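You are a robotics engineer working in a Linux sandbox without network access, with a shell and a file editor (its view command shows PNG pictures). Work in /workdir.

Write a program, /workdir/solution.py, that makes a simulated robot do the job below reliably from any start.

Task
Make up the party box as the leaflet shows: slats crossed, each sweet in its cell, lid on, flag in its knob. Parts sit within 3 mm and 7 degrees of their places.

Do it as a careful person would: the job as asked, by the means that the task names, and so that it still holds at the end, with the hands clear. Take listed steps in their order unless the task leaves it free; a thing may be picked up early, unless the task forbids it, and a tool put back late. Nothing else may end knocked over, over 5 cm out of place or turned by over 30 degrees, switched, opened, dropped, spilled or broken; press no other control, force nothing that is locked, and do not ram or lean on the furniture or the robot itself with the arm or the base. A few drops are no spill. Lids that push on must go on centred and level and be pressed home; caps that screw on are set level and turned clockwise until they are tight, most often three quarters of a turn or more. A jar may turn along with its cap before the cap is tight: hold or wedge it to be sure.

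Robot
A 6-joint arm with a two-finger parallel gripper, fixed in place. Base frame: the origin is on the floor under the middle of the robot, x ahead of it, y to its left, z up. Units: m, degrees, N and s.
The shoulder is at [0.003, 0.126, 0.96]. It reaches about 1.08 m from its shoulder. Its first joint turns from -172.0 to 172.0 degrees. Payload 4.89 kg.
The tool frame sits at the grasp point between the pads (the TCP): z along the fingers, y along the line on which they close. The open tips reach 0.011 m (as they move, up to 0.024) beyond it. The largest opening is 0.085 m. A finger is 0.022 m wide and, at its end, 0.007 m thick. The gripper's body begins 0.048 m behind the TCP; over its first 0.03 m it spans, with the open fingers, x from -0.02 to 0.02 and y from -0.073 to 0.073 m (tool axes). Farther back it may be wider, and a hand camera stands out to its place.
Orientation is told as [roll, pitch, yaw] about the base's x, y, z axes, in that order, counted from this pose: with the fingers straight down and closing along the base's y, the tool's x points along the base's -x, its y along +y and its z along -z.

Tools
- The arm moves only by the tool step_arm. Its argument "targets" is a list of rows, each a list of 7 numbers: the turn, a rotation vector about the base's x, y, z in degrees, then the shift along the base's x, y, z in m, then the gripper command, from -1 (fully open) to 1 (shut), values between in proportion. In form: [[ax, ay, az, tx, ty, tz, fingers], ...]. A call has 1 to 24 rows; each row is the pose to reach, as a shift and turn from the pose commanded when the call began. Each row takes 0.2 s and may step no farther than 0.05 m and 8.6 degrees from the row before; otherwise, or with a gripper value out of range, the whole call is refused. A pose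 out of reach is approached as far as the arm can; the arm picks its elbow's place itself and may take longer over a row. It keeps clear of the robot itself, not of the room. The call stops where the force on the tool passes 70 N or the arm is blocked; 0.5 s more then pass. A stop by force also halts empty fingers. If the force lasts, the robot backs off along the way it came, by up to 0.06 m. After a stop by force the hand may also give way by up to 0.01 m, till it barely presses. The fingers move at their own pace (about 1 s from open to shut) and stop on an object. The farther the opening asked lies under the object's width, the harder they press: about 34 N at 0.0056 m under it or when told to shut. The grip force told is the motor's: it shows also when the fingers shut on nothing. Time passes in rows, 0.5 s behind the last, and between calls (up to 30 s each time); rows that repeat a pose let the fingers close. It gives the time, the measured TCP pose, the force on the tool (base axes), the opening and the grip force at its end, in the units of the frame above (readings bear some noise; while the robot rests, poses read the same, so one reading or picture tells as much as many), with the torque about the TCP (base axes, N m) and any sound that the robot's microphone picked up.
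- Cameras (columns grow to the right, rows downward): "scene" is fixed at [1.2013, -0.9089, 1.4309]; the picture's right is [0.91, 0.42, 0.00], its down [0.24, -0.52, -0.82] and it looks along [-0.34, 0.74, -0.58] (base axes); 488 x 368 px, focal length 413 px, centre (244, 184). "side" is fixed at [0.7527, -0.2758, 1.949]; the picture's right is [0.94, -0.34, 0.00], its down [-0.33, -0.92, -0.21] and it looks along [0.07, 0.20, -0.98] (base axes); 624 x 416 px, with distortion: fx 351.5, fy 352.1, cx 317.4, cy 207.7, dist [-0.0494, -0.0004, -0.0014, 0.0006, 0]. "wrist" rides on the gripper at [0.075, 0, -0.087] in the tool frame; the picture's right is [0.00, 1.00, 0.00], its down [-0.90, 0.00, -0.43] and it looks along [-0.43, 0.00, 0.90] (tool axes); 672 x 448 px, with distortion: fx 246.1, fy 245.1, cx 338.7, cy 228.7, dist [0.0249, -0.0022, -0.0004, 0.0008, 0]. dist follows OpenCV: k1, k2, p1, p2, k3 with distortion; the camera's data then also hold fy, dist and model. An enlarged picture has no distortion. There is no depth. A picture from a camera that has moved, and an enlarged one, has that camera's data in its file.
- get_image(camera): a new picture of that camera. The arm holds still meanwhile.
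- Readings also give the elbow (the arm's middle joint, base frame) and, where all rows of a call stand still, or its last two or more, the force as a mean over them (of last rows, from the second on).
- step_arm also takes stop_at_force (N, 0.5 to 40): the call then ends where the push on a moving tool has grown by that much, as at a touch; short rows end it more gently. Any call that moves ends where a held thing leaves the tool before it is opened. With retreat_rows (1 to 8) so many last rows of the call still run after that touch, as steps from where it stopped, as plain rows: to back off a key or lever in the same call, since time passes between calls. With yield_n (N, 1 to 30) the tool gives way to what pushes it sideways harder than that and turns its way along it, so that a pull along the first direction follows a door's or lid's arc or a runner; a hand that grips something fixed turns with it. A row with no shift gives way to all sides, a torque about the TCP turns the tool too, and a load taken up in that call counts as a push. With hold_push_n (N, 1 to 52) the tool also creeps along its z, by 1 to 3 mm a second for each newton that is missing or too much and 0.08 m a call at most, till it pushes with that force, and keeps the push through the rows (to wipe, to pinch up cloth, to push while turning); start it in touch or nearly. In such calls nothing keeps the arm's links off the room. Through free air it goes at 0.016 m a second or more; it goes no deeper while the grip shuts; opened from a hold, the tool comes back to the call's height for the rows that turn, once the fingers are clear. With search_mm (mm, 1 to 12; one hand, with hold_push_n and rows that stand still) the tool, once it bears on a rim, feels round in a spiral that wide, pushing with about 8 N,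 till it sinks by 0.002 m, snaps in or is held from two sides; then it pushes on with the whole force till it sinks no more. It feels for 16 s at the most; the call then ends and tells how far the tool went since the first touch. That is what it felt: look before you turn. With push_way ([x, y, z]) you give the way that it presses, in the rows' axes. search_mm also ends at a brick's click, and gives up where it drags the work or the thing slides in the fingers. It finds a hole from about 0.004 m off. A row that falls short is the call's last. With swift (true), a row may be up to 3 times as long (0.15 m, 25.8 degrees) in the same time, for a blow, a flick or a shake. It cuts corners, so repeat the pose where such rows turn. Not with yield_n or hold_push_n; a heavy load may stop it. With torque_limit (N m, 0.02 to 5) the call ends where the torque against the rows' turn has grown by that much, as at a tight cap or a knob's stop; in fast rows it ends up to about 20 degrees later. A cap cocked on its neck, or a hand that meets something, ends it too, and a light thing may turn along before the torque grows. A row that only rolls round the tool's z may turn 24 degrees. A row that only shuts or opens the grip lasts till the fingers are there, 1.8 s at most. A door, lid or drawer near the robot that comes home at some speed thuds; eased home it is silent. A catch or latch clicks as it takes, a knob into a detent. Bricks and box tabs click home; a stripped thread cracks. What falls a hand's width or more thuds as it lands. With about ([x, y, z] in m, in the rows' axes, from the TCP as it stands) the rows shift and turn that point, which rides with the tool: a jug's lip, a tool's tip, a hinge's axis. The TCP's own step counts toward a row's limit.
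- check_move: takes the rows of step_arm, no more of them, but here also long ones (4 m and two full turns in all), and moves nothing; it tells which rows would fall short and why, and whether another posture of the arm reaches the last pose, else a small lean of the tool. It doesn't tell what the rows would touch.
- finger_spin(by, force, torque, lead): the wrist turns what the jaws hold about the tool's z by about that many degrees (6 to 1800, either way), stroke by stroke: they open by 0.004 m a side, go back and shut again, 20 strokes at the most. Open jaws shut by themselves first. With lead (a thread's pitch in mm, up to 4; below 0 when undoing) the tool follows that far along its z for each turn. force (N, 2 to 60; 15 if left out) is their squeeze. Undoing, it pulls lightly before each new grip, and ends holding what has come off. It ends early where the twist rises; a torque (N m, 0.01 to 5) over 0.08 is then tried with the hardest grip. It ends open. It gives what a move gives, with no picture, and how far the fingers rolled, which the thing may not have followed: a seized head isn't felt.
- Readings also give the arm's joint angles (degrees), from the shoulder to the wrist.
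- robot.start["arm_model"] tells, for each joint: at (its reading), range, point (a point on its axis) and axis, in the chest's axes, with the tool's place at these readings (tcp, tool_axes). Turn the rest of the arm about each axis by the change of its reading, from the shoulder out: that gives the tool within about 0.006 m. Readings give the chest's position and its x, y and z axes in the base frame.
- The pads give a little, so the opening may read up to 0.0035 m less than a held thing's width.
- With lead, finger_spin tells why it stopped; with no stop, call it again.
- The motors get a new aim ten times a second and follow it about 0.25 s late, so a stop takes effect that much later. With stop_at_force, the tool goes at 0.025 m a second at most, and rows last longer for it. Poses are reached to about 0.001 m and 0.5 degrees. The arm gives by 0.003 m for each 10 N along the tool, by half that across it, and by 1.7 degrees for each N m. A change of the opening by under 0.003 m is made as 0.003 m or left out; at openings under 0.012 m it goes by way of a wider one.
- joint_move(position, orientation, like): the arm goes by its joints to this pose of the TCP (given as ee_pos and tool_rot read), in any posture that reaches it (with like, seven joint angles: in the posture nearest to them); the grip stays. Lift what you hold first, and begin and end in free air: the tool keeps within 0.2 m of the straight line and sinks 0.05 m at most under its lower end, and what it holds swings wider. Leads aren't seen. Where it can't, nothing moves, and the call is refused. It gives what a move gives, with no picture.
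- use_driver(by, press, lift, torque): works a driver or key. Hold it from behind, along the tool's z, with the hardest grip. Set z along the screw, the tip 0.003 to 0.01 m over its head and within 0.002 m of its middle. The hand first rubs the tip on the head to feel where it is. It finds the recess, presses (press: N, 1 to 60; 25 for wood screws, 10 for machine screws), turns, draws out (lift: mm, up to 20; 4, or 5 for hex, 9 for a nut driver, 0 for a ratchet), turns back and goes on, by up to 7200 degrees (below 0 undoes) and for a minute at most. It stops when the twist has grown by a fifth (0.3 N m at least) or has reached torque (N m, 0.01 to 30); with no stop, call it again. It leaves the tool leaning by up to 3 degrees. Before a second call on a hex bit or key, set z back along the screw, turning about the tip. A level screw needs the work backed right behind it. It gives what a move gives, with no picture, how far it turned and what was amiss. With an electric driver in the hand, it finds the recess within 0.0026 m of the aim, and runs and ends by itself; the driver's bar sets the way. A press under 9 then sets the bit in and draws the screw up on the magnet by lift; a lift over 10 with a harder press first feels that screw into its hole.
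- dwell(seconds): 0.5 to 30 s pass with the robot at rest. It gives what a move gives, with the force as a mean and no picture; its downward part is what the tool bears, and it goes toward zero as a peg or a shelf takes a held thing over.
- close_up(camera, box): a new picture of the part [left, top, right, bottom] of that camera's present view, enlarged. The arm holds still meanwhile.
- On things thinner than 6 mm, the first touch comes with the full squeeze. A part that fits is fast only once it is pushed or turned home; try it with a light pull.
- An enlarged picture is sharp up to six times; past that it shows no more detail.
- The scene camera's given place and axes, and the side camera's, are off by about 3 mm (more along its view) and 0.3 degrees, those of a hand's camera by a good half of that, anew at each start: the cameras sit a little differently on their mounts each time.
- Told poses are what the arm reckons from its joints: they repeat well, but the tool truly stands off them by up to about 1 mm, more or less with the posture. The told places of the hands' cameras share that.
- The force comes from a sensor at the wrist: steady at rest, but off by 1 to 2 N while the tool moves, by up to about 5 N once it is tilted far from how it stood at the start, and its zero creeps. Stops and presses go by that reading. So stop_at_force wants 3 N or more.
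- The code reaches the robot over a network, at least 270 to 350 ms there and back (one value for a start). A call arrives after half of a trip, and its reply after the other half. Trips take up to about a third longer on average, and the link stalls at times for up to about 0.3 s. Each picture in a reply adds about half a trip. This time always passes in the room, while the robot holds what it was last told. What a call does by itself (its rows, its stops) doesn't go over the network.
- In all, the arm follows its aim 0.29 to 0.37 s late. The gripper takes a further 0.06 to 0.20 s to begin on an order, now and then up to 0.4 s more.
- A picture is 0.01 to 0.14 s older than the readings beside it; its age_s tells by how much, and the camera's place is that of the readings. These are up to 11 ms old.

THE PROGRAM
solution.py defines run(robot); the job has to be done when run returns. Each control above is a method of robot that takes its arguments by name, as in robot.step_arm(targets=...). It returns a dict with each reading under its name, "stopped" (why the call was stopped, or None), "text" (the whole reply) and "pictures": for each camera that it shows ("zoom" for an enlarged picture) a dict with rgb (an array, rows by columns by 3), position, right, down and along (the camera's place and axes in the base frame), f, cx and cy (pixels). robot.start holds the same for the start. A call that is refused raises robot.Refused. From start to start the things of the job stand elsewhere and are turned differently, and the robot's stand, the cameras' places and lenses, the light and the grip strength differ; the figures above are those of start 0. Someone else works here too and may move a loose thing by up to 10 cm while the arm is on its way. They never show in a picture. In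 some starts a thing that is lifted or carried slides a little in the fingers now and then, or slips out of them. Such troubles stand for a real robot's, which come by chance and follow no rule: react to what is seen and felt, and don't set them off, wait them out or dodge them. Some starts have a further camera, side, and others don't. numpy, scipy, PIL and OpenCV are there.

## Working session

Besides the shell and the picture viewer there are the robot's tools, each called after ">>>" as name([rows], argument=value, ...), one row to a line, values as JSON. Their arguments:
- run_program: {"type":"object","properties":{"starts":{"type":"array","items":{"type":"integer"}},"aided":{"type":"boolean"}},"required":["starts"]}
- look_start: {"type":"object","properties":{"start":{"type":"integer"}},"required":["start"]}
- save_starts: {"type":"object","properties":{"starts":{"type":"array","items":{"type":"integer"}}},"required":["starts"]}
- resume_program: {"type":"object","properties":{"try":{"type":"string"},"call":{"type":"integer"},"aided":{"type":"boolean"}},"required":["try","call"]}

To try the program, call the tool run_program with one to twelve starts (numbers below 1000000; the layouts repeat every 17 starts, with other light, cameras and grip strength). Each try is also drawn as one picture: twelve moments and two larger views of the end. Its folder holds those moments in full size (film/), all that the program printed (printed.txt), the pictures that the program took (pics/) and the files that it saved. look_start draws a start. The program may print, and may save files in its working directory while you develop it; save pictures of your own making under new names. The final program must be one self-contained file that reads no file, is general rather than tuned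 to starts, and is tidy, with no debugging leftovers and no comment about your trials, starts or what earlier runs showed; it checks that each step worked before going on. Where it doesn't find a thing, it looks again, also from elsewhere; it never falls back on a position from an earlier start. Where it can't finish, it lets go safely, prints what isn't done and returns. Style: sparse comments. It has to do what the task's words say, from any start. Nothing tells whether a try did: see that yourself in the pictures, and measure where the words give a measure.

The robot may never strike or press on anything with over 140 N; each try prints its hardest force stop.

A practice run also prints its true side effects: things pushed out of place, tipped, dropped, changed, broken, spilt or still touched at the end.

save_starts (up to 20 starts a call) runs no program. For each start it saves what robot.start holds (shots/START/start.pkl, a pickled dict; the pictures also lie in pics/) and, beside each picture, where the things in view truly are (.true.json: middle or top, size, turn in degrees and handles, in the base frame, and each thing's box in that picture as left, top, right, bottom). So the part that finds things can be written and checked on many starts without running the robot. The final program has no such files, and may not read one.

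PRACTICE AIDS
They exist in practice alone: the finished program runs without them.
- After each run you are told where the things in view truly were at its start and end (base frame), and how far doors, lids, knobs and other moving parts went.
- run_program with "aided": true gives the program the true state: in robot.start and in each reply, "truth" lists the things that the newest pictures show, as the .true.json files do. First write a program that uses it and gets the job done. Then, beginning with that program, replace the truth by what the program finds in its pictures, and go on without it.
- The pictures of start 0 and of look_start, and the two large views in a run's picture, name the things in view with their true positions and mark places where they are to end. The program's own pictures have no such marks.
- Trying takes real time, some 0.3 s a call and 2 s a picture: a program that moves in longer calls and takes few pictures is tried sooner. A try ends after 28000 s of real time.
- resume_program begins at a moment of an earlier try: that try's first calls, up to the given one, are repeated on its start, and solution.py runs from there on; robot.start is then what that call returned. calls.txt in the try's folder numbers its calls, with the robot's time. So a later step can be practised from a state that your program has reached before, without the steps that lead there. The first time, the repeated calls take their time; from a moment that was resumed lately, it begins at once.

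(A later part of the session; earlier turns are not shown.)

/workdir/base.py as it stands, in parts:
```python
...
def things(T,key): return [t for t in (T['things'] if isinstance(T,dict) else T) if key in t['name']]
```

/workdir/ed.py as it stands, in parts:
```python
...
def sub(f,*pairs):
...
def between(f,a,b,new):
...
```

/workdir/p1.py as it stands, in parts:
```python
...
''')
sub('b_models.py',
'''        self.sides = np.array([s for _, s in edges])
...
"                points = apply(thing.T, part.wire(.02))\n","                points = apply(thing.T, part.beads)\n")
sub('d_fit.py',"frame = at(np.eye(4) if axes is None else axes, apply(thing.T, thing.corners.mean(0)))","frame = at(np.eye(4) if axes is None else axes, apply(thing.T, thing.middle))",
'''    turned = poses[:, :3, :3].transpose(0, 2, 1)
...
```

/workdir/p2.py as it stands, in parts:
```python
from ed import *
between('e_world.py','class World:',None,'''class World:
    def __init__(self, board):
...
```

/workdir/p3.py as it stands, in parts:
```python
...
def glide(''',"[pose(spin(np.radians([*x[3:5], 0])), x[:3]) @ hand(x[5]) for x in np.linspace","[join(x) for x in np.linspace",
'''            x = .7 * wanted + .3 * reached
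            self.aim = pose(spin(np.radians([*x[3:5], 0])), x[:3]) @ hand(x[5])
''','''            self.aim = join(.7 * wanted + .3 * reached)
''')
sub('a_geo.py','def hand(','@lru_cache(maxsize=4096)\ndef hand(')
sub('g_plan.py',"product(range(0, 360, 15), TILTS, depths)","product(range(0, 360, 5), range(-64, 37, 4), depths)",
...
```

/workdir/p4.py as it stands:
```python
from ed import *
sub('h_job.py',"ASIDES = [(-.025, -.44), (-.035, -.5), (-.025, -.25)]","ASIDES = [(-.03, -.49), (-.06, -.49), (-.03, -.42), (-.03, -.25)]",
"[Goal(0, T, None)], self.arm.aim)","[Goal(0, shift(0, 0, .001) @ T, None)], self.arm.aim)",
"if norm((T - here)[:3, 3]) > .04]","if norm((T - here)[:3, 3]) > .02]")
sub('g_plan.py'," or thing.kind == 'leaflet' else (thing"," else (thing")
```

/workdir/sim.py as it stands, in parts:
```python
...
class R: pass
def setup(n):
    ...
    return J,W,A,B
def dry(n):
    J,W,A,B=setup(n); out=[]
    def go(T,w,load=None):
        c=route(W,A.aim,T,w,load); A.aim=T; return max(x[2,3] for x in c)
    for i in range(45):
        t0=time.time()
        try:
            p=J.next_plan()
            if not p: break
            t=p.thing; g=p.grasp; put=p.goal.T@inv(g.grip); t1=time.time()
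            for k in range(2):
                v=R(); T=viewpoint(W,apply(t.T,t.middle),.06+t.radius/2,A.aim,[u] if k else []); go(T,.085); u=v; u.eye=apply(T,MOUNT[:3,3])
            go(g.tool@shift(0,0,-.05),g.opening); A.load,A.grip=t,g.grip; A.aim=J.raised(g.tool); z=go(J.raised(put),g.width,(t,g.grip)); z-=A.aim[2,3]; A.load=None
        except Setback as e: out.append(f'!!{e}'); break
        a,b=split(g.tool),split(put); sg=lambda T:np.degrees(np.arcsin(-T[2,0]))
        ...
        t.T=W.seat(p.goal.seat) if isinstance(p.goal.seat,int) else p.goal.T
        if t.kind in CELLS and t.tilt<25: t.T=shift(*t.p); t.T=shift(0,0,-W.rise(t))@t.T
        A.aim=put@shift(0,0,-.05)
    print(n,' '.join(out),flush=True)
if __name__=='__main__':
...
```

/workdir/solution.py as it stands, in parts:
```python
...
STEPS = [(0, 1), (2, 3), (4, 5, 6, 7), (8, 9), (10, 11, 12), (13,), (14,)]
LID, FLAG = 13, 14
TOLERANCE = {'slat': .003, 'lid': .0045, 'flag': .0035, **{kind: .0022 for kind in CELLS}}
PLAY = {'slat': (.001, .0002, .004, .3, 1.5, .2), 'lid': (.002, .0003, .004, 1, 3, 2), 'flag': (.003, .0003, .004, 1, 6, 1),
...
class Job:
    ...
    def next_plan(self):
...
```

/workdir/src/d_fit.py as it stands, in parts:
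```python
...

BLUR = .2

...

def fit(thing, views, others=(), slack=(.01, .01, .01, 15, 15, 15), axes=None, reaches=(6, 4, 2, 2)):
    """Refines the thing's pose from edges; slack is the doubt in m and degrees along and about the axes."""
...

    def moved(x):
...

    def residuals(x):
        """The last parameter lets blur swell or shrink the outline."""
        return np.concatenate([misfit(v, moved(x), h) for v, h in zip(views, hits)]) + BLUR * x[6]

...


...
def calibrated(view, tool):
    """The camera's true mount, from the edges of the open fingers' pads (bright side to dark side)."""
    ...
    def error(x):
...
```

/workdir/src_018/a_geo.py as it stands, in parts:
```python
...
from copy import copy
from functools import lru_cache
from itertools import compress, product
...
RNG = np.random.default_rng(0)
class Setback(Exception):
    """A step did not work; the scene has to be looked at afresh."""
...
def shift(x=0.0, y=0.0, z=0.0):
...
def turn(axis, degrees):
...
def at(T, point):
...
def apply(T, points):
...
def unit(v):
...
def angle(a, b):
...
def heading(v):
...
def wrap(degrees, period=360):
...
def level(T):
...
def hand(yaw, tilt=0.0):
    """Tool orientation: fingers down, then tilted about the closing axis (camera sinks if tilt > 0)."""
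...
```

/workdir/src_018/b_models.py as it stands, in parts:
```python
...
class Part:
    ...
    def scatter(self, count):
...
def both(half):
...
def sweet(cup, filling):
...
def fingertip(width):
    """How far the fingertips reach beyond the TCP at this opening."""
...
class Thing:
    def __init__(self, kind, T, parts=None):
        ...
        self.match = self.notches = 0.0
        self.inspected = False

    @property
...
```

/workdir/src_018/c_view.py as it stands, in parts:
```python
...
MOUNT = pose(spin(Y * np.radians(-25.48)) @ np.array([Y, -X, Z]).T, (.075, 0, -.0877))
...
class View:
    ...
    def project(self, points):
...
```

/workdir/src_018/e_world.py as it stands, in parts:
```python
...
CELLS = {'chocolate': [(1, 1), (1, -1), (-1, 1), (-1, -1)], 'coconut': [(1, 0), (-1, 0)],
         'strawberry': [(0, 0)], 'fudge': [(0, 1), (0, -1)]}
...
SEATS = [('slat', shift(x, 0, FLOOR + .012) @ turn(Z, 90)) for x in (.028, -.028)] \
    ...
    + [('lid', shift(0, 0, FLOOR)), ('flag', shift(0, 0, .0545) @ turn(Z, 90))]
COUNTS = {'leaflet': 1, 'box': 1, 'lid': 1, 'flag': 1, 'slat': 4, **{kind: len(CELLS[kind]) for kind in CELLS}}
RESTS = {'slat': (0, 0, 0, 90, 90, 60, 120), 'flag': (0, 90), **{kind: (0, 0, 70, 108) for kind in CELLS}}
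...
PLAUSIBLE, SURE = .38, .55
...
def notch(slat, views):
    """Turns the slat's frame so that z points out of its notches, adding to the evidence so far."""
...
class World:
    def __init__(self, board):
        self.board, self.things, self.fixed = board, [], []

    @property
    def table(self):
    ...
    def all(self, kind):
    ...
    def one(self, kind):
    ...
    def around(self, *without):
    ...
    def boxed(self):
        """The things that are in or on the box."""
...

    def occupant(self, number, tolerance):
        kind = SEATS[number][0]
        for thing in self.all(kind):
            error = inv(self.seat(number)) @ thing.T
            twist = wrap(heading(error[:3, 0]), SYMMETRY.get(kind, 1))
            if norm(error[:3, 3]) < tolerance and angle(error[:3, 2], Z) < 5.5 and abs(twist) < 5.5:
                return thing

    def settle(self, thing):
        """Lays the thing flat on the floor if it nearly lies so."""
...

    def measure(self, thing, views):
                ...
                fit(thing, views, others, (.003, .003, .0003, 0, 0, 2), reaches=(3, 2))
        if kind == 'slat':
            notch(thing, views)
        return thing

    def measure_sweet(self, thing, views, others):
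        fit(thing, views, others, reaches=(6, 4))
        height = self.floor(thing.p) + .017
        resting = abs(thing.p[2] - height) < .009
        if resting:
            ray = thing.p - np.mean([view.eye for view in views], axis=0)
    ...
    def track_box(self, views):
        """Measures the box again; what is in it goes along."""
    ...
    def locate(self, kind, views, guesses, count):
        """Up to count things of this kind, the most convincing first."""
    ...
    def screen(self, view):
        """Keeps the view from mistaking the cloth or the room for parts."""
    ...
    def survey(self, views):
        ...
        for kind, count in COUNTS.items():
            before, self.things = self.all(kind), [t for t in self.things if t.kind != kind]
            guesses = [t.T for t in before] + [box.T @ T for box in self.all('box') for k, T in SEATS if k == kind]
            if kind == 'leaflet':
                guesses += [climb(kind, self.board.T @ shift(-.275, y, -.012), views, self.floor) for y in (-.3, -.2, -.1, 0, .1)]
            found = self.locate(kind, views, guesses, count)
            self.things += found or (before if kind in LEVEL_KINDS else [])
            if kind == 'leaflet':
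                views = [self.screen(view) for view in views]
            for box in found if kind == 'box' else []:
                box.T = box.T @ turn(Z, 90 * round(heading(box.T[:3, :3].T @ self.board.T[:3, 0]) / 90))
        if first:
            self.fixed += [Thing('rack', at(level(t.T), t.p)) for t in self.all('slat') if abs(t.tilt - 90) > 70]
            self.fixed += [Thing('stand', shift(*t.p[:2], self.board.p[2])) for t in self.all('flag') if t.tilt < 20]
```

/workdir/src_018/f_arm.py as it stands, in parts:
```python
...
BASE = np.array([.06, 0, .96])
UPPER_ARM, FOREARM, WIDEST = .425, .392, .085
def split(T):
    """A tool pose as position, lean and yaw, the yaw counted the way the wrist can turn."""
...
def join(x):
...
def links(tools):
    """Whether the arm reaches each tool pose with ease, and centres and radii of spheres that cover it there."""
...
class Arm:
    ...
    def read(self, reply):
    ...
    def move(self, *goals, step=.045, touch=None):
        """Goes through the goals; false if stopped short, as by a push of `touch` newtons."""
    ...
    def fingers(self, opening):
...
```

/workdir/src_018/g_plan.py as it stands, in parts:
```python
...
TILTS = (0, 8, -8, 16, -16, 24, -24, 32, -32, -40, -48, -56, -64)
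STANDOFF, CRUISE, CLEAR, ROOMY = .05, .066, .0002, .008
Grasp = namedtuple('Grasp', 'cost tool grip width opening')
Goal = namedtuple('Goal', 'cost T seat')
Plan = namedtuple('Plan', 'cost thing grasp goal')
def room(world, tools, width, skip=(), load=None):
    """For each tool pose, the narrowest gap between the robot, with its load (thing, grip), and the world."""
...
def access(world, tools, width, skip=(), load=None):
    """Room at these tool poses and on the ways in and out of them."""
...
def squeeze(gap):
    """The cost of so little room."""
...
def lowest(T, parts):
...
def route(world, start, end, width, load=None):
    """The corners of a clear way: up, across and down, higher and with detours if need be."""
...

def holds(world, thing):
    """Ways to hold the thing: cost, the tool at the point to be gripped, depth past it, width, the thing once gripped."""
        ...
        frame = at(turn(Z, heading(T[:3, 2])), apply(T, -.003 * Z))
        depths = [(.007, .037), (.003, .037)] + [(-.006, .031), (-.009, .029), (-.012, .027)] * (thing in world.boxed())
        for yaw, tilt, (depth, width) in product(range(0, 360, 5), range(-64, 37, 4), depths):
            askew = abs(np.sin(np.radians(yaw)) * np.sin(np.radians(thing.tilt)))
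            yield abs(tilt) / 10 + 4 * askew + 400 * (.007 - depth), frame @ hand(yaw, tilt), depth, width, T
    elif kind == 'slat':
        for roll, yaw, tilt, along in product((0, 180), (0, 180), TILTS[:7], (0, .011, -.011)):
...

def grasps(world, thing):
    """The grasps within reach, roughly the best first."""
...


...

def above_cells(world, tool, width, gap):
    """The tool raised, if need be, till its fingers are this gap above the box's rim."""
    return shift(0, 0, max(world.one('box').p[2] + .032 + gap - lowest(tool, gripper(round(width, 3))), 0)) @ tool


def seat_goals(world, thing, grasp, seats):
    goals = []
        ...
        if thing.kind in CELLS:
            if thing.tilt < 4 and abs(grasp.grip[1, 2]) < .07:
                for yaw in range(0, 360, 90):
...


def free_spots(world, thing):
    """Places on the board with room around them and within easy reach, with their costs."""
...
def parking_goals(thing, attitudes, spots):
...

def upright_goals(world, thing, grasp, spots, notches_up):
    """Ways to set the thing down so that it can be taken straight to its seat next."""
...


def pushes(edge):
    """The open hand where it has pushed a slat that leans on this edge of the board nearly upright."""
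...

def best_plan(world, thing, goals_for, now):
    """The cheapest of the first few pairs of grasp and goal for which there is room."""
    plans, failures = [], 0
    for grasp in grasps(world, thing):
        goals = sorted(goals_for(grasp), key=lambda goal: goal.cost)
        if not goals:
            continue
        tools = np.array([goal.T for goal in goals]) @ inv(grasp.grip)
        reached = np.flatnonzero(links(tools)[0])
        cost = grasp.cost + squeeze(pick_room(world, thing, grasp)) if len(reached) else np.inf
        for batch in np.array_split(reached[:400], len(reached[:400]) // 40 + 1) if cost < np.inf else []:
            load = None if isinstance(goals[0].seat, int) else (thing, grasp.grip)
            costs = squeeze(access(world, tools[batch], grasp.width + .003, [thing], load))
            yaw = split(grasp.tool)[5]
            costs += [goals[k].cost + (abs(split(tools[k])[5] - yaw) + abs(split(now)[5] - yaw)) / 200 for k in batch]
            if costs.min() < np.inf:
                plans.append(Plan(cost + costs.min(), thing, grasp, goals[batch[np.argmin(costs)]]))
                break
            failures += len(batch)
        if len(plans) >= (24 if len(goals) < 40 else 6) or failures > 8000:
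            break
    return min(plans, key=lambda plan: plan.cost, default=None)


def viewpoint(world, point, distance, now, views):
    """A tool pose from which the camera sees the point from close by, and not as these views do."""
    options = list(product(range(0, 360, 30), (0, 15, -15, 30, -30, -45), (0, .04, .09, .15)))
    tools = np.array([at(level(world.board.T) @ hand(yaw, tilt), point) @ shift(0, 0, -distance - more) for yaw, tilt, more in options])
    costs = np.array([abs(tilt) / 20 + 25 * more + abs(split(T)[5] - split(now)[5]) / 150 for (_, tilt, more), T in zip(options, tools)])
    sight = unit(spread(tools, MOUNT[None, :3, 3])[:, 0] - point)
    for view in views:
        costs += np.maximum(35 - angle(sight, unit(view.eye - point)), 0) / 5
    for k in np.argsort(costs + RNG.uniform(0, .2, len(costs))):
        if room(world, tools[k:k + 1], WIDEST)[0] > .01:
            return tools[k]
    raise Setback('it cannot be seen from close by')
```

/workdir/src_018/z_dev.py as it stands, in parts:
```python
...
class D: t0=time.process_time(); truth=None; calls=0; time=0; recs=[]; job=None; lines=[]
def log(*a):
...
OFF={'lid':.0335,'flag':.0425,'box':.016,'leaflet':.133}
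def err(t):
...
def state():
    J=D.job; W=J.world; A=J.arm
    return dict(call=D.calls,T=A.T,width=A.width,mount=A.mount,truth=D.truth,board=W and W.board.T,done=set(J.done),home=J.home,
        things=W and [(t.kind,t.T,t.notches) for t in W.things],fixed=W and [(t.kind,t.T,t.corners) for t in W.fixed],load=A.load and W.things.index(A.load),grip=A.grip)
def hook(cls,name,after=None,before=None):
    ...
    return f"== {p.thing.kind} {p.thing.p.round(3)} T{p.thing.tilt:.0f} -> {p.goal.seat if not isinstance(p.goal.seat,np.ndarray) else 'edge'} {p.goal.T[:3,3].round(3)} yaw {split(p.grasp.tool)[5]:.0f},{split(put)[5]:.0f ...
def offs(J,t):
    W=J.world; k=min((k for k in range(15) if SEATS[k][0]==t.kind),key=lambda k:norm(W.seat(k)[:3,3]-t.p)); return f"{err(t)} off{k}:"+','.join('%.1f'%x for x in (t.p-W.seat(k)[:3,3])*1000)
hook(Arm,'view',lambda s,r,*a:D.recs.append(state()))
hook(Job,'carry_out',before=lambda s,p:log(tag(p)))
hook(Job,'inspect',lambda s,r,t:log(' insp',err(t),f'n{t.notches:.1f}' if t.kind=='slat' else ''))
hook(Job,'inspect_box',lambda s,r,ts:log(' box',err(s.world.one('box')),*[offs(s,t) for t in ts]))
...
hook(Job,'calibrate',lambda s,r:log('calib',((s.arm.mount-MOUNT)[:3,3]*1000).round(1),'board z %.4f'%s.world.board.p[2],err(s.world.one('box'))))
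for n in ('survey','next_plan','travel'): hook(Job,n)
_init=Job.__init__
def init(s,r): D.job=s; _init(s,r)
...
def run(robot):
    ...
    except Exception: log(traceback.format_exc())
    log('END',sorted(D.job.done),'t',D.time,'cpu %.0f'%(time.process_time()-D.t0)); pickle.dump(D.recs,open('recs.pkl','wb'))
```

```bash
cd /workdir && python - <<'EOF'
from ed import *
sub('d_fit.py','BLUR = .2','BLUR = .35')
sub('e_world.py',
'''COUNTS = {''','''LID, FLAG = 13, 14
COUNTS = {''',
'''        self.board, self.things, self.fixed = board, [], []
''','''        self.board, self.things, self.fixed, self.done = board, [], [], set()
''',
'''    def settle(self, thing):''','''    def groove(self, slat):
        """The seat that the slat stands in, whichever way up."""
        for number in range(4) if self.one('box') else ():
            corners = apply(inv(self.seat(number)) @ slat.T, np.array(list(product(both(.08), [0], both(.012)))))
            if (abs(abs(corners) - (.08, 0, .012)) < (.009, .0025, .0025)).all():
                return number

    def cell(self, sweet):
        """The centre of the cell that the sweet has sunk into."""
        if sweet.kind in CELLS and self.done >= set(range(4)):
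            for number in range(4, LID):
                if (abs(apply(inv(self.seat(number)), sweet.p)) < (.02, .02, .006)).all():
                    return self.seat(number)[:3, 3]

    def covered(self):
        return self.done >= set(range(LID)) and self.one('lid') in self.boxed()

    def settle(self, thing):''',
'''        if kind == 'slat':
            notch(thing, views)
        return thing
''','''        if kind == 'slat':
            number = self.groove(thing)
            if number in self.done | {2, 3}:
                thing.T = self.seat(number)
            else:
                notch(thing, views)
                thing.T = thing.T if number is None else at(thing.T, self.seat(number)[:3, 3])
        return thing
''',
'''            before, self.things = self.all(kind), [t for t in self.things if t.kind != kind]
''','''            if kind in ('slat', *CELLS) and self.covered():
                continue
            riders = {t: inv(self.one('box').T) @ t.T for t in self.boxed()} if kind == 'box' and not first else {}
            before, self.things = self.all(kind), [t for t in self.things if t.kind != kind]
''',
'''            for box in found if kind == 'box' else []:
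                box.T = box.T @ turn(Z, 90 * round(heading(box.T[:3, :3].T @ self.board.T[:3, 0]) / 90))
''','''            for box in found if kind == 'box' else []:
                box.T = box.T @ turn(Z, 90 * round(heading(box.T[:3, :3].T @ self.board.T[:3, 0]) / 90))
                for thing, T in riders.items():
                    thing.T = box.T @ T
''',
'''            found = self.locate(kind, views, guesses, count)
''','''            found = self.locate(kind, views, guesses, count)
            for thing, old in product(found, before):
                if norm(thing.T - old.T) < .1 and norm(thing.p - old.p) < .005:
                    thing.notches = max(thing.notches, old.notches)
''')

sub('g_plan.py',
'''STANDOFF, CRUISE, CLEAR, ROOMY = .05, .066, .0002, .008
''','''STANDOFF, CRUISE, CLEAR, ROOMY, RIM = .05, .066, .0002, .008, .032
''',
'''        depths = [(.007, .037), (.003, .037)] + [(-.006, .031), (-.009, .029), (-.012, .027)] * (thing in world.boxed())
        for yaw, tilt, (depth, width) in product(range(0, 360, 5), range(-64, 37, 4), depths):
            askew = abs(np.sin(np.radians(yaw)) * np.sin(np.radians(thing.tilt)))
            yield abs(tilt) / 10 + 4 * askew + 400 * (.007 - depth), frame @ hand(yaw, tilt), depth, width, T
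''','''        for yaw, tilt, depth in product(range(0, 360, 5), range(-64, 37, 4), (.007, .003)):
            askew = abs(np.sin(np.radians(yaw)) * np.sin(np.radians(thing.tilt)))
            yield abs(tilt) / 10 + 4 * askew + 400 * (.007 - depth), frame @ hand(yaw, tilt), depth, .037, T
''',
'''def holds(world, thing):''','''def holds(thing):''',
"world.one('box').p[2] + .032 + gap","world.one('box').p[2] + RIM + gap")
between('g_plan.py','def grasps(world, thing):','def above_cells','''def cell_holds(world, sweet):
    """Ways to pinch a sweet that has sunk into a cell, given as by holds."""
    points = apply(sweet.T, np.vstack([part.scatter(1500)[0] for part in sweet.parts]))
    for yaw, depth in product(range(0, 360, 15), (.002, 0, -.002, -.0035)):
        frame = at(level(world.one('box').T), sweet.p) @ hand(yaw)
        x, y, z = apply(inv(frame), points).T
        y = y[(abs(x) < .011) & (z < depth)]
        yield 3 - 300 * depth, frame @ shift(0, (y.min() + y.max()) / 2), depth, round(np.ptp(y), 3), sweet.T


def grasps(world, thing):
    """The grasps for which there is room, roughly the best first."""
    sunk = world.cell(thing) is not None
    spare = .004 if sunk else .037 if thing.kind == 'leaflet' else .015
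    options = [(cost + RNG.uniform(0, .3), frame @ shift(0, 0, depth - fingertip(width)), width, T)
               for cost, frame, depth, width, T in (cell_holds(world, thing) if sunk else holds(thing))]
    reached = links(np.array([option[1] for option in options]))[0]
    options = sorted(compress(options, reached), key=lambda option: option[0])
    options = options[::len(options) // 1300 + 1]
    alone = copy(world)
    alone.things, alone.fixed = [thing], []
    for k in range(0, len(options), 60):
        for width in {option[2] for option in options[k:k + 60]}:
            batch = [option for option in options[k:k + 60] if option[2] == width]
            tools = np.array([option[1] for option in batch])
            gaps = access(world, tools, width + spare, [thing])
            live = gaps > CLEAR
            if live.any():
                live[live] = np.minimum(room(world, tools[live], width, [thing]),
                                        room(alone, tools[live], width + spare) + .005 * (thing.kind == 'leaflet')) > CLEAR
            for (cost, tool, _, T), gap in compress(zip(batch, gaps), live):
                yield Grasp(cost + squeeze(gap), tool, inv(tool) @ T, width, width + spare)


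''')
between('g_plan.py','def best_plan','def viewpoint','''def best_plan(world, thing, goals_for, now):
    """The cheapest of the first few pairs of grasp and goal for which there is room."""
    plans, failures = [], 0
    for grasp in grasps(world, thing):
        goals = sorted(goals_for(grasp), key=lambda goal: goal.cost)
        if not goals:
            continue
        tools = np.array([goal.T for goal in goals]) @ inv(grasp.grip)
        reached = np.flatnonzero(links(tools)[0])[:400]
        for k in range(0, len(reached), 40):
            batch = reached[k:k + 40]
            load = None if isinstance(goals[0].seat, int) else (thing, grasp.grip)
            costs = squeeze(access(world, tools[batch], grasp.width + .003, [thing], load))
            yaw = split(grasp.tool)[5]
            costs += [goals[i].cost + (abs(split(tools[i])[5] - yaw) + abs(split(now)[5] - yaw)) / 200 for i in batch]
            if costs.min() < np.inf:
                plans.append(Plan(grasp.cost + costs.min(), thing, grasp, goals[batch[np.argmin(costs)]]))
                break
            failures += len(batch)
        easy = len(plans) >= 6 and (len(goals) > 40 or min(plan.cost for plan in plans) < EASY)
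        if easy or len(plans) >= 24 or failures > 8000:
            break
    return min(plans, key=lambda plan: plan.cost, default=None)


def nudges(world, sweet, width):
    """Tool poses in which the closing fingertips push the sweet's top to the centre of its cell."""
    cell = world.cell(sweet)
    point = (*cell[:2], world.one('box').p[2] + RIM + .0008)
    tools = np.array([at(hand(heading(sweet.p - cell) + yaw, tilt), point) @ shift(0, 0, -fingertip(width))
                      for tilt in TILTS[:7] for yaw in both(90)])
    return np.array([above_cells(world, tool, width, .0008) for tool in tools])


''')
sub('g_plan.py','Grasp = namedtuple','EASY = 3.5\nGrasp = namedtuple',
'''    """A tool pose from which the camera sees the point from close by, and not as these views do."""''',
'''    """A tool pose from which the camera sees the point from close by, and from the side opposite these views."""''',
'''        costs += np.maximum(35 - angle(sight, unit(view.eye - point)), 0) / 5
''','''        other = unit(view.eye - point)
        costs += np.maximum(35 - angle(sight, other), 0) / 5 + 3 * norm((sight + other)[:, :2], axis=1)
''')
EOF
cat > src/h_job.py <<'EOF'
# ---------------------------------------------------------------- the job

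STEPS = [(0, 1), (2, 3), (4, 5, 6, 7), (8, 9), (10, 11, 12), (LID,), (FLAG,)]
TOLERANCE = {'slat': .003, 'lid': .0045, 'flag': .0035, **{kind: .0018 for kind in CELLS}}
PLAY = {'slat': (.001, .0002, .004, .3, 1.5, .2), 'lid': (.002, .0003, .004, 1, 3, 2), 'flag': (.003, .0003, .004, 1, 6, 1)}
TOUCH = {'slat': 8, 'lid': 12, 'flag': 4}
ASIDES = [(-.03, -.49), (-.06, -.49), (-.03, -.42), (-.03, -.25)]


class Job:
    def __init__(self, robot):
        self.robot, self.arm = robot, Arm(robot)
        self.world = self.home = None
        self.surveys, self.reviewed = 0, False

    # Looking

    def view(self):
        return self.world.screen(self.arm.view())

    def look(self, point, distance):
        views = []
        for _ in range(2):
            self.travel(viewpoint(self.world, point, distance, self.arm.aim, views), WIDEST)
            views.append(self.view())
        return views

    def measure(self, things, views):
        for thing in things:
            if self.world.measure(thing, views).match < PLAUSIBLE:
                raise Setback(f'the {thing.kind} is not where it was')
            thing.inspected = True

    def inspect(self, thing):
        if thing in self.world.boxed():
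            return self.inspect_box([thing])
        self.measure([thing], self.look(apply(thing.T, thing.middle), .06 + thing.radius / 2))

    def inspect_box(self, things):
        """Measures the box and these things in it from close by."""
        world = self.world
        views = self.look(np.mean([apply(t.T, t.middle) for t in things or world.all('box')], axis=0), .1)
        if not world.covered():
            world.track_box(views)
        self.measure(things, views)

    def find_board(self):
        for _ in range(3):
            board = find_board([View(self.robot.get_image(camera='scene')['pictures']['scene'])])
            board = board or find_board([self.arm.view()])
            if board:
                return board
            self.arm.move(at(hand(RNG.uniform(-30, 30), 15), (.55, RNG.uniform(-.3, .1), 1.12)))
        raise Setback('the board is not in sight')

    def survey(self):
        """Finds everything from above; later surveys look from other places as well."""
        arm = self.arm
        if not self.world:
            arm.move(at(arm.aim, (*arm.aim[:2, 3], 1.12)))
            self.world = World(self.find_board())
        world, views = self.world, []
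        for x, y, z, yaw, tilt in ((-.09, .33, .34, 0, 8), (-.09, 0, .34, 0, 8), (-.09, -.3, .34, 0, 8),
                                   (-.04, -.1, .31, 90, 0), (0, .15, .31, -90, 0)):
            vary = RNG.uniform(-1, 1, 3) * (self.surveys > 0)
            tool = world.board.T @ shift(x + .04 * vary[0], y + .06 * vary[1], z) @ hand(yaw + 30 * vary[2], tilt)
            while not links(tool[None])[0][0]:
                tool = shift(*.02 * unit((BASE - tool[:3, 3]) * (1, 1, 0))) @ tool
            self.travel(tool, WIDEST)
            views.append(arm.view())
        self.surveys += 1
        world.survey(views)
        if not world.one('box') or not world.one('leaflet'):
            world.things = []
            raise Setback('the box or the leaflet is not in sight')
        if self.home is None:
            self.home = world.one('leaflet').T
        if arm.mount is MOUNT:
            self.calibrate()
        self.inspect_box([t for t in world.boxed() if t.kind in ('lid', 'flag') or not world.covered()])

    def calibrate(self):
        """Finds the camera's mount from the fingers, seen against the box's floor, and then the board's height."""
        arm, world, box = self.arm, self.world, self.world.one('box')
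        self.travel(viewpoint(world, box.p, .1, hand(0), []), WIDEST)
        view = arm.view()
        pads = view.project(apply(arm.T, np.array(list(product(both(.011), both(.052), (-.026, .014))))))
        middle, half = (pads.min(0) + pads.max(0)) / 2, .56 * np.ptp(pads[:, 0]) * view.size / view.size[0]
        mount, quality = calibrated(arm.view([int(v) for v in (*middle - half, *middle + half)]), arm.T)
        arm.mount = mount if quality > .5 else MOUNT.copy()
        views = self.look(box.p, .1)
        if fit(box, views, world.things, (.005, .005, .005, 0, 0, 3), reaches=(12, 6, 4, 2, 2), blur=0).match > SURE:
            lift = shift(0, 0, box.p[2] - world.board.p[2])
            for thing in (world.board, *world.around(box)):
                thing.T = lift @ thing.T

    # Moving things

    def travel(self, tool, opening=None):
        arm = self.arm
        load = arm.load and (arm.load, arm.grip)
        first, middle, second = route(self.world, arm.aim, tool, max(arm.width, opening or 0), load)
        arm.opening = opening or arm.opening
        if not arm.move(first, first, middle, second, second, tool) or norm((arm.T - tool)[:3, 3]) > .005:
            raise Setback('the arm did not get there')

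    def raised(self, tool):
        """The tool lifted so that its load clears what lies on the table."""
        load = self.arm.load
        gap = self.world.table + CRUISE - lowest(tool @ self.arm.grip, load.parts)
        return shift(0, 0, .008 if load.kind == 'leaflet' else max(gap, .03)) @ tool

    def lower(self, tool, touch, beyond):
        """Goes down till it bears; tells how far above the goal that was."""
        self.arm.move(shift(0, 0, -beyond) @ tool, step=.004, touch=touch)
        return self.arm.T[2, 3] - tool[2, 3]

    def release(self, opening):
        arm = self.arm
        if arm.load:
            arm.load.T, arm.load = arm.T @ arm.grip, None
        arm.fingers(opening)
        arm.move(shift(0, 0, .015) @ arm.aim @ shift(0, 0, -.04), step=.012)

    def pick(self, thing, grasp):
        arm, tool = self.arm, grasp.tool
        self.travel(tool @ shift(0, 0, -STANDOFF), grasp.opening)
        if thing.kind != 'leaflet':
            seen = fit(copy(thing), [self.view()], self.world.around(thing), (.003, .003, .0002, 0, 0, 2), reaches=(6, 3, 2))
            if seen.match < PLAUSIBLE or norm(seen.p - thing.p) > .004:
                raise Setback(f'the {thing.kind} has moved')
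        arm.move(tool @ shift(0, 0, -.035))
        arm.move(tool, step=.006, touch=5)
        if norm((arm.T - tool)[:3, 3]) < .003:
            arm.fingers(0 if grasp.width < .01 else min(grasp.width - .005, .029 if thing.kind in CELLS else 1))
            if arm.holding and abs(arm.width - grasp.width) < .009:
                grip = inv(arm.T) @ tool @ grasp.grip
                arm.load, arm.grip = thing, at(grasp.grip, grip[:3, 3] + Y * (grasp.grip - grip)[1, 3])
                arm.move(self.raised(arm.aim), step=.01)
                return
        self.release(grasp.opening)
        raise Setback(f'the {thing.kind} could not be gripped')

    def sight(self, seat):
        """Measures the load in the fingers and where it is to go."""
        arm, world, thing = self.arm, self.world, self.arm.load
        thing.T = arm.T @ arm.grip
        view = self.view()
        if thing.kind in PLAY and fit(thing, [view], world.around(), PLAY[thing.kind], arm.T).match > PLAUSIBLE:
            arm.grip = inv(arm.T) @ thing.T
        thing.T = arm.T @ arm.grip
        if seat == FLAG:
            if fit(world.one('lid'), [view], world.around(), (.002, .002, .0002, 0, 0, 1)).match < PLAUSIBLE:
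                raise Setback('the lid is not where it was')
        elif seat is not None:
            world.track_box([view])
        thing.T = arm.T @ arm.grip

    def toe_in(self, tool):
        """Hooks one end of the slat into its groove and draws it against the wall; returns the tool's goal."""
        slat = tool @ self.arm.grip
        ways = []
        for toe in (-tool[:3, 0], tool[:3, 0]):
            frame = at(turn(Z, heading(slat[:3, 0] * np.sign(slat[:3, 0] @ toe))), slat[:3, 3])
            ways.append(np.array([frame @ shift(x, 0, z) @ turn(Y, pitch) @ inv(frame) @ tool for x, z, pitch in (
                (-.003, .036, 4), (-.003, .028, 4), (.002, .028, 4), (.002, .028, 4), (.0015, .022, 0), (.001, .015, 0), (.001, 0, 0))]))
        way = max(ways, key=lambda way: links(way)[0].sum())
        self.arm.move(*way[:-1], step=.004)
        return way[-1]

    def seat(self, plan):
        arm, world, kind, number = self.arm, self.world, plan.thing.kind, plan.goal.seat
        turned = at(inv(world.seat(number)) @ plan.goal.T, (0, 0, 0))
        for _ in range(3):
            self.travel(self.raised(world.seat(number) @ turned @ inv(arm.grip)))
            self.sight(number)
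            tool = world.seat(number) @ turned @ inv(arm.grip)
            self.travel(self.raised(tool))
            if kind in CELLS:
                if self.lower(above_cells(world, tool, plan.grasp.width, -.005), 4, 0) < .009:
                    return self.release(max(plan.grasp.width, arm.width) + .002)
            elif self.lower(self.toe_in(tool) if kind == 'slat' else tool, TOUCH[kind], .004) < .008:
                return self.release(plan.grasp.opening)
            arm.move(self.raised(tool), step=.008)
        raise Setback(f'the {kind} does not go in')

    def set_down(self, T, opening):
        arm = self.arm
        self.travel(self.raised(T @ inv(arm.grip)))
        if arm.load.kind in PLAY:
            self.sight(None)
        self.lower(T @ inv(arm.grip), 10 if arm.load.kind == 'slat' else 4, .002)
        self.release(opening)

    def stand_up(self, slat, T, edge):
        """Leans the slat on the board's edge and pushes its foot till it is nearly upright."""
        arm = self.arm
        self.travel(self.raised(T @ inv(arm.grip)))
        self.lower(T @ inv(arm.grip), 4, 0)
        self.release(.028)
        slat.T = edge @ shift(-.002, 0, .012) @ turn(Y, -21) @ at(inv(edge) @ T, (0, 0, 0))
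        tools = pushes(edge)
        tool = tools[np.argmax(access(self.world, tools, .06, [slat]))]
        behind = shift(*-.0122 * edge[:3, 0]) @ tool
        self.travel(shift(0, 0, STANDOFF) @ behind, .06)
        if arm.move(behind, step=.008, touch=5):
            arm.move(tool, step=.002)
            arm.move(behind, step=.006)
        arm.move(shift(0, 0, STANDOFF) @ behind, step=.012)

    def centre(self, sweet):
        """Eases a sweet to the middle of its cell with the fingertips."""
        arm, world = self.arm, self.world
        width = .031 if sweet.kind == 'fudge' else .0245
        opening = .036 + 2 * norm((sweet.p - world.cell(sweet))[:2])
        tools = nudges(world, sweet, width)
        free = np.flatnonzero(access(world, tools, opening, [sweet]) > CLEAR)
        sweet.nudges += 1
        if len(free):
            self.travel(shift(0, 0, .03) @ tools[free[0]], opening)
            if self.lower(tools[free[0]], 4, 0) < .002:
                arm.fingers(width)
            self.release(opening)
            self.inspect_box([sweet])

    def carry_out(self, plan):
        thing, grasp, goal = plan.thing, plan.grasp, plan.goal
        self.pick(thing, grasp)
        self.reviewed &= thing.kind not in ('slat', *CELLS)
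        thing.nudges = 0
        for other in self.world.things:
            other.inspected = False
        try:
            if isinstance(goal.seat, int):
                self.seat(plan)
            elif goal.seat is None:
                self.set_down(goal.T, grasp.opening)
            else:
                self.stand_up(thing, goal.T, goal.seat)
        except Setback:
            if self.arm.load:
                self.set_down(grasp.tool @ grasp.grip, grasp.opening)
            raise
        if isinstance(goal.seat, int):
            thing.T = at(thing.T, self.world.seat(goal.seat)[:3, 3])
        self.inspect(thing)

    # Deciding

    def take_stock(self):
        """Notes which seats are filled; returns the things in them."""
        world = self.world
        occupants = {number: world.occupant(number, TOLERANCE[kind], number in world.done) for number, (kind, _) in enumerate(SEATS)}
        world.done = {number for number, thing in occupants.items() if thing}
        return list(occupants.values())

    def plan_for(self, thing, mode, seats):
        world, now = self.world, self.arm.aim
        if mode == 'seat':
            own = [number for number in seats if SEATS[number][0] == thing.kind]
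            possible = own and (thing.kind not in CELLS or thing.tilt < 4)
            return possible and best_plan(world, thing, partial(seat_goals, world, thing, own), now)
        if mode == 'upright':
            if thing.kind not in ('slat', *CELLS):
                return None
            spots = (leaning_sites if thing.kind == 'slat' else free_spots)(world, thing)
            return best_plan(world, thing, partial(upright_goals, thing, spots, min(seats) < 2), now)
        attitude = turn(X, 35) @ level(thing.T) if thing.kind == 'slat' and abs(thing.tilt - 90) > 60 else thing.T
        goals = parking_goals(thing, [(0, attitude)], free_spots(world, thing))
        return best_plan(world, thing, lambda grasp: goals, now)

    def leaflet_plan(self, T):
        return best_plan(self.world, self.world.one('leaflet'), lambda grasp: [Goal(0, shift(0, 0, .001) @ T, None)], self.arm.aim)

    def choose(self, things, seats):
        """The next move: straight to a seat if possible, else one that prepares for it; the leaflet makes way if it must."""
        leaflet = self.world.one('leaflet')
        here = leaflet.T
        places = [here] + [T for T in [self.home] + [self.home @ shift(*aside) for aside in ASIDES] if norm((T - here)[:3, 3]) > .02]
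        for mode, place in product(('seat', 'upright', 'move'), places):
            leaflet.T, plans = place, []
            for thing in sorted(things, key=lambda t: not t.inspected):
                plan = self.plan_for(thing, mode, seats)
                plans += [plan] if plan else []
                if plan and (plan.cost < EASY or thing.inspected or place is not here):
                    break
            leaflet.T = here
            plan = min(plans, key=lambda plan: plan.cost, default=None)
            plan = plan if plan is None or place is here else self.leaflet_plan(place)
            if plan:
                return plan
        raise Setback(f'no way to move the {things[0].kind}')

    def restore_leaflet(self):
        for _ in range(3):
            leaflet = self.world.one('leaflet')
            if norm(leaflet.p - self.home[:3, 3]) < .02:
                return
            self.inspect(leaflet)
            plan = self.leaflet_plan(self.home)
            if plan:
                self.carry_out(plan)
        raise Setback('the leaflet is not back in its place')

    def advance(self):
        """Does the next thing that is needed; false once every seat is filled."""
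        world = self.world
        seated = self.take_stock()
        seats = next((set(step) - world.done for step in STEPS if set(step) - world.done), None)
        if not seats:
            return False
        strays = [t for t in world.boxed() if t not in seated]
        askew = [t for t in strays if world.cell(t) is not None and norm((t.p - world.cell(t))[:2]) > .0015 and t.nudges < 4]
        loose = [t for t in world.things if t not in seated and t.kind in {SEATS[number][0] for number in seats}]
        if askew:
            self.centre(askew[0])
        elif LID in seats and not (self.reviewed or strays):
            self.inspect_box(world.boxed())
            self.reviewed = True
        elif strays or loose:
            plan = self.choose(strays or loose, seats)
            if plan.thing.inspected:
                self.carry_out(plan)
            else:
                self.inspect(plan.thing)
        else:
            raise Setback(f'no {SEATS[min(seats)][0]} in sight')
        return True

    def work(self):
        self.survey()
        for _ in range(80):
            if not self.advance():
                return self.restore_leaflet()
        raise Setback('it takes too many moves')

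    def back_off(self):
        """Lets go of anything still held, once it bears, and rises."""
        arm = self.arm
        if arm.load:
            self.lower(shift(0, 0, -.3) @ arm.aim, 4, 0)
            self.release(arm.width + .015)
        arm.move(shift(0, 0, np.clip(1.1 - arm.aim[2, 3], 0, .05)) @ arm.aim, step=.015)


def run(robot):
    job = Job(robot)
    for _ in range(14):
        try:
            job.work()
            break
        except (Setback, robot.Refused) as trouble:
            print('Starting over from what is there:', trouble)
            job.back_off()
    job.back_off()
    missing = [kind for number, (kind, _) in enumerate(SEATS) if not job.world or number not in job.world.done]
    print('Not done: ' + ', '.join(missing) if missing else 'The party box is made up.')


EOF
python - <<'EOF'
from ed import *
sub('a_geo.py','import lru_cache','import lru_cache, partial')
sub('b_models.py','''        self.inspected = False
''','''        self.inspected, self.nudges = False, 0
''')
sub('d_fit.py','BLUR = .35\n\n\n','','reaches=(6, 4, 2, 2)):','reaches=(6, 4, 2, 2), blur=.35):','BLUR * x[6]','blur * x[6]')
sub('e_world.py','''    def occupant(self, number, tolerance):
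        kind = SEATS[number][0]
''','''    def occupant(self, number, tolerance, lenient):
        kind = SEATS[number][0]
''',
'''            if norm(error[:3, 3]) < tolerance and angle(error[:3, 2], Z) < 5.5 and abs(twist) < 5.5:
''','''            near = norm(error[:2, 3]) < tolerance + .0006 * (lenient or thing.nudges > 1) and abs(error[2, 3]) < .0035
            if near and angle(error[:3, 2], Z) < 5.5 and abs(twist) < 5.5:
''')
sub('g_plan.py','def seat_goals(world, thing, grasp, seats):','def seat_goals(world, thing, seats, grasp):',
'def upright_goals(world, thing, grasp, spots, notches_up):','def upright_goals(thing, spots, notches_up, grasp):',
'if thing.tilt < 4 and abs(grasp.grip[1, 2]) < .07:','if abs(grasp.grip[1, 2]) < .07:')
sub('h_job.py',"'lid': .0045, 'flag': .0035","'lid': .003, 'flag': .0025")
sub('z_dev.py',"done=set(J.done)","done=W and set(W.done)",
"hook(Job,'inspect',lambda s,r,t:log(' insp',err(t),f'n{t.notches:.1f}' if t.kind=='slat' else ''))",
"hook(Job,'inspect',lambda s,r,t:t in s.world.boxed() or log(' insp',err(t),f'n{t.notches:.1f}' if t.kind=='slat' else ''))\nhook(Job,'centre',before=lambda s,t:log('== centre',t.kind))",
"('survey','next_plan','travel')","('survey','advance','travel')",
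"sorted(D.job.done)","sorted(D.job.world.done)",
"def offs(J,t):\n","""def toff(J,t,k):
    T=D.truth['things'] if isinstance(D.truth,dict) else D.truth or []
    b=[o for o in T if 'box' in o['name'] and 'yaw' in o]; c=[o for o in T if t.kind in o['name'] and 'yaw' in o]
    if not b or not c: return ''
    p=apply(t.T,np.array([0,0,OFF.get(t.kind,0)])); o=min(c,key=lambda o:norm(p-o['centre']))
    S=at(turn(Z,wrap(b[0]['yaw'],90)),b[0]['centre'])@shift(0,0,-.016)@SEATS[k][1]@shift(0,0,OFF.get(t.kind,0))
    return ' TRUE '+','.join('%.1f'%x for x in (o['centre']-S[:3,3])*1000)
def offs(J,t):
""","(t.p-W.seat(k)[:3,3])*1000)","(t.p-W.seat(k)[:3,3])*1000)+toff(J,t,k)",
"_init=Job.__init__","""class Abort(Exception): pass
def bo(s):
    D.backs=getattr(D,'backs',0)+1
    pickle.dump(D.recs,open('recs.pkl','wb'))
    if D.backs>MAXBACK: raise Abort()
MAXBACK=4
hook(Job,'back_off',before=bo)
_init=Job.__init__""")
s=open('sim.py').read()
s=s.replace('''            p=J.next_plan()
''','''            p=nxt(J)
''').replace('def dry(n):','''def nxt(J):
    got=[]; J.inspect=lambda t:setattr(t,'inspected',True); J.inspect_box=lambda ts:0; J.carry_out=got.append
    while not got:
        if not J.advance():
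            if norm(J.world.one('leaflet').p-J.home[:3,3])<.02: return None
            return J.leaflet_plan(J.home)
    for t in J.world.things: t.inspected=False
    return got[0]
def dry(n):''').replace("    print(n,' '.join(out),flush=True)","    print(n,' '.join(out),'cpu %.0f'%(time.time()-T0),flush=True)").replace("setup(n); out=[]","setup(n); out=[]; T0=time.time()")
open('sim.py','w').write(s)
EOF
./mk.sh && export OMP_NUM_THREADS=1 && (python sim.py 3 0 12 > s1.txt 2>&1 & python sim.py 10 5 16 > s2.txt 2>&1; wait; cat s1.txt s2.txt)
```

```text
1593 solution.py
3 sla>1(0,0) sla>0(0,0) sla>2(0,0) sla>3(0,0) cho>7(0,0) cho>6(0,0) cho>4(0,0) cho>5(0,0) coc>8(4,4) coc>9(0,0) fud>11(0,0) fud>12(0,0) str>10(0,0) lid>13(0,0)^0.04 fla>14(0,0) cpu 19
0 sla>1(0,0) sla>0(0,0) sla>2(0,0) sla>3(0,0) cho>7(0,0) cho>6(0,0) cho>4(0,0) cho>None(32,-64)c11 cho>5(0,0) coc>8(0,0) coc>9(0,0) fud>11(0,0) fud>12(4,4) str>10(0,0) lid>13(0,0)^0.05 fla>14(0,0) cpu 21
12 sla>0(0,0) sla>1(0,0) sla>2(0,0) sla>3(0,0) cho>6(0,0) cho>7(0,0) lea>None[-0.49] cho>4(24,24)c4 cho>5(-32,-32)c6 coc>9(0,0) coc>None(32,32)c8 7+0s coc>None(32,-64)c11 coc>8(-8,-8) fud>11(0,0) fud>12(0,0) str>10(0,0) lid>13(8,8)^0.05 fla>14(0,0) lea>None[0.00] cpu 31
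10 sla>1(0,0) sla>0(-16,-16)c5 sla>2(0,0) sla>3(0,0) cho>6(0,0) cho>4(-8,-8) cho>5(0,0) cho>7(0,0) coc>8(0,0) coc>9(0,0) fud>11(0,0) fud>12(0,0) str>10(0,0) lid>13(0,0)^0.05 fla>14(0,0) cpu 20
5 sla>1(0,0) sla>0(0,0) sla>2(0,0) sla>3(0,0) cho>6(0,0) cho>5(0,0) cho>4(0,0) cho>None(12,12) 35+0s cho>None(32,-64)c11 5+0s cho>7(0,0) coc>9(0,0) coc>None(24,-64)c11 coc>8(0,0) fud>11(0,0) fud>12(0,0) str>10(0,0) lid>13(0,0)^0.04 fla>14(0,0) cpu 62
16 sla>1(0,0) sla>0(0,0) sla>3(0,0) sla>2(0,0) cho>7(4,4) cho>6(0,0) cho>4(20,20) lea>None[-0.49]^0.05 cho>5(32,32)c5 coc>8(-20,-20) coc>9(0,0) fud>11(0,0) fud>12(0,0) str>10(0,0) lid>13(8,8)^0.05 fla>14(0,0) lea>None[0.00] cpu 22
```

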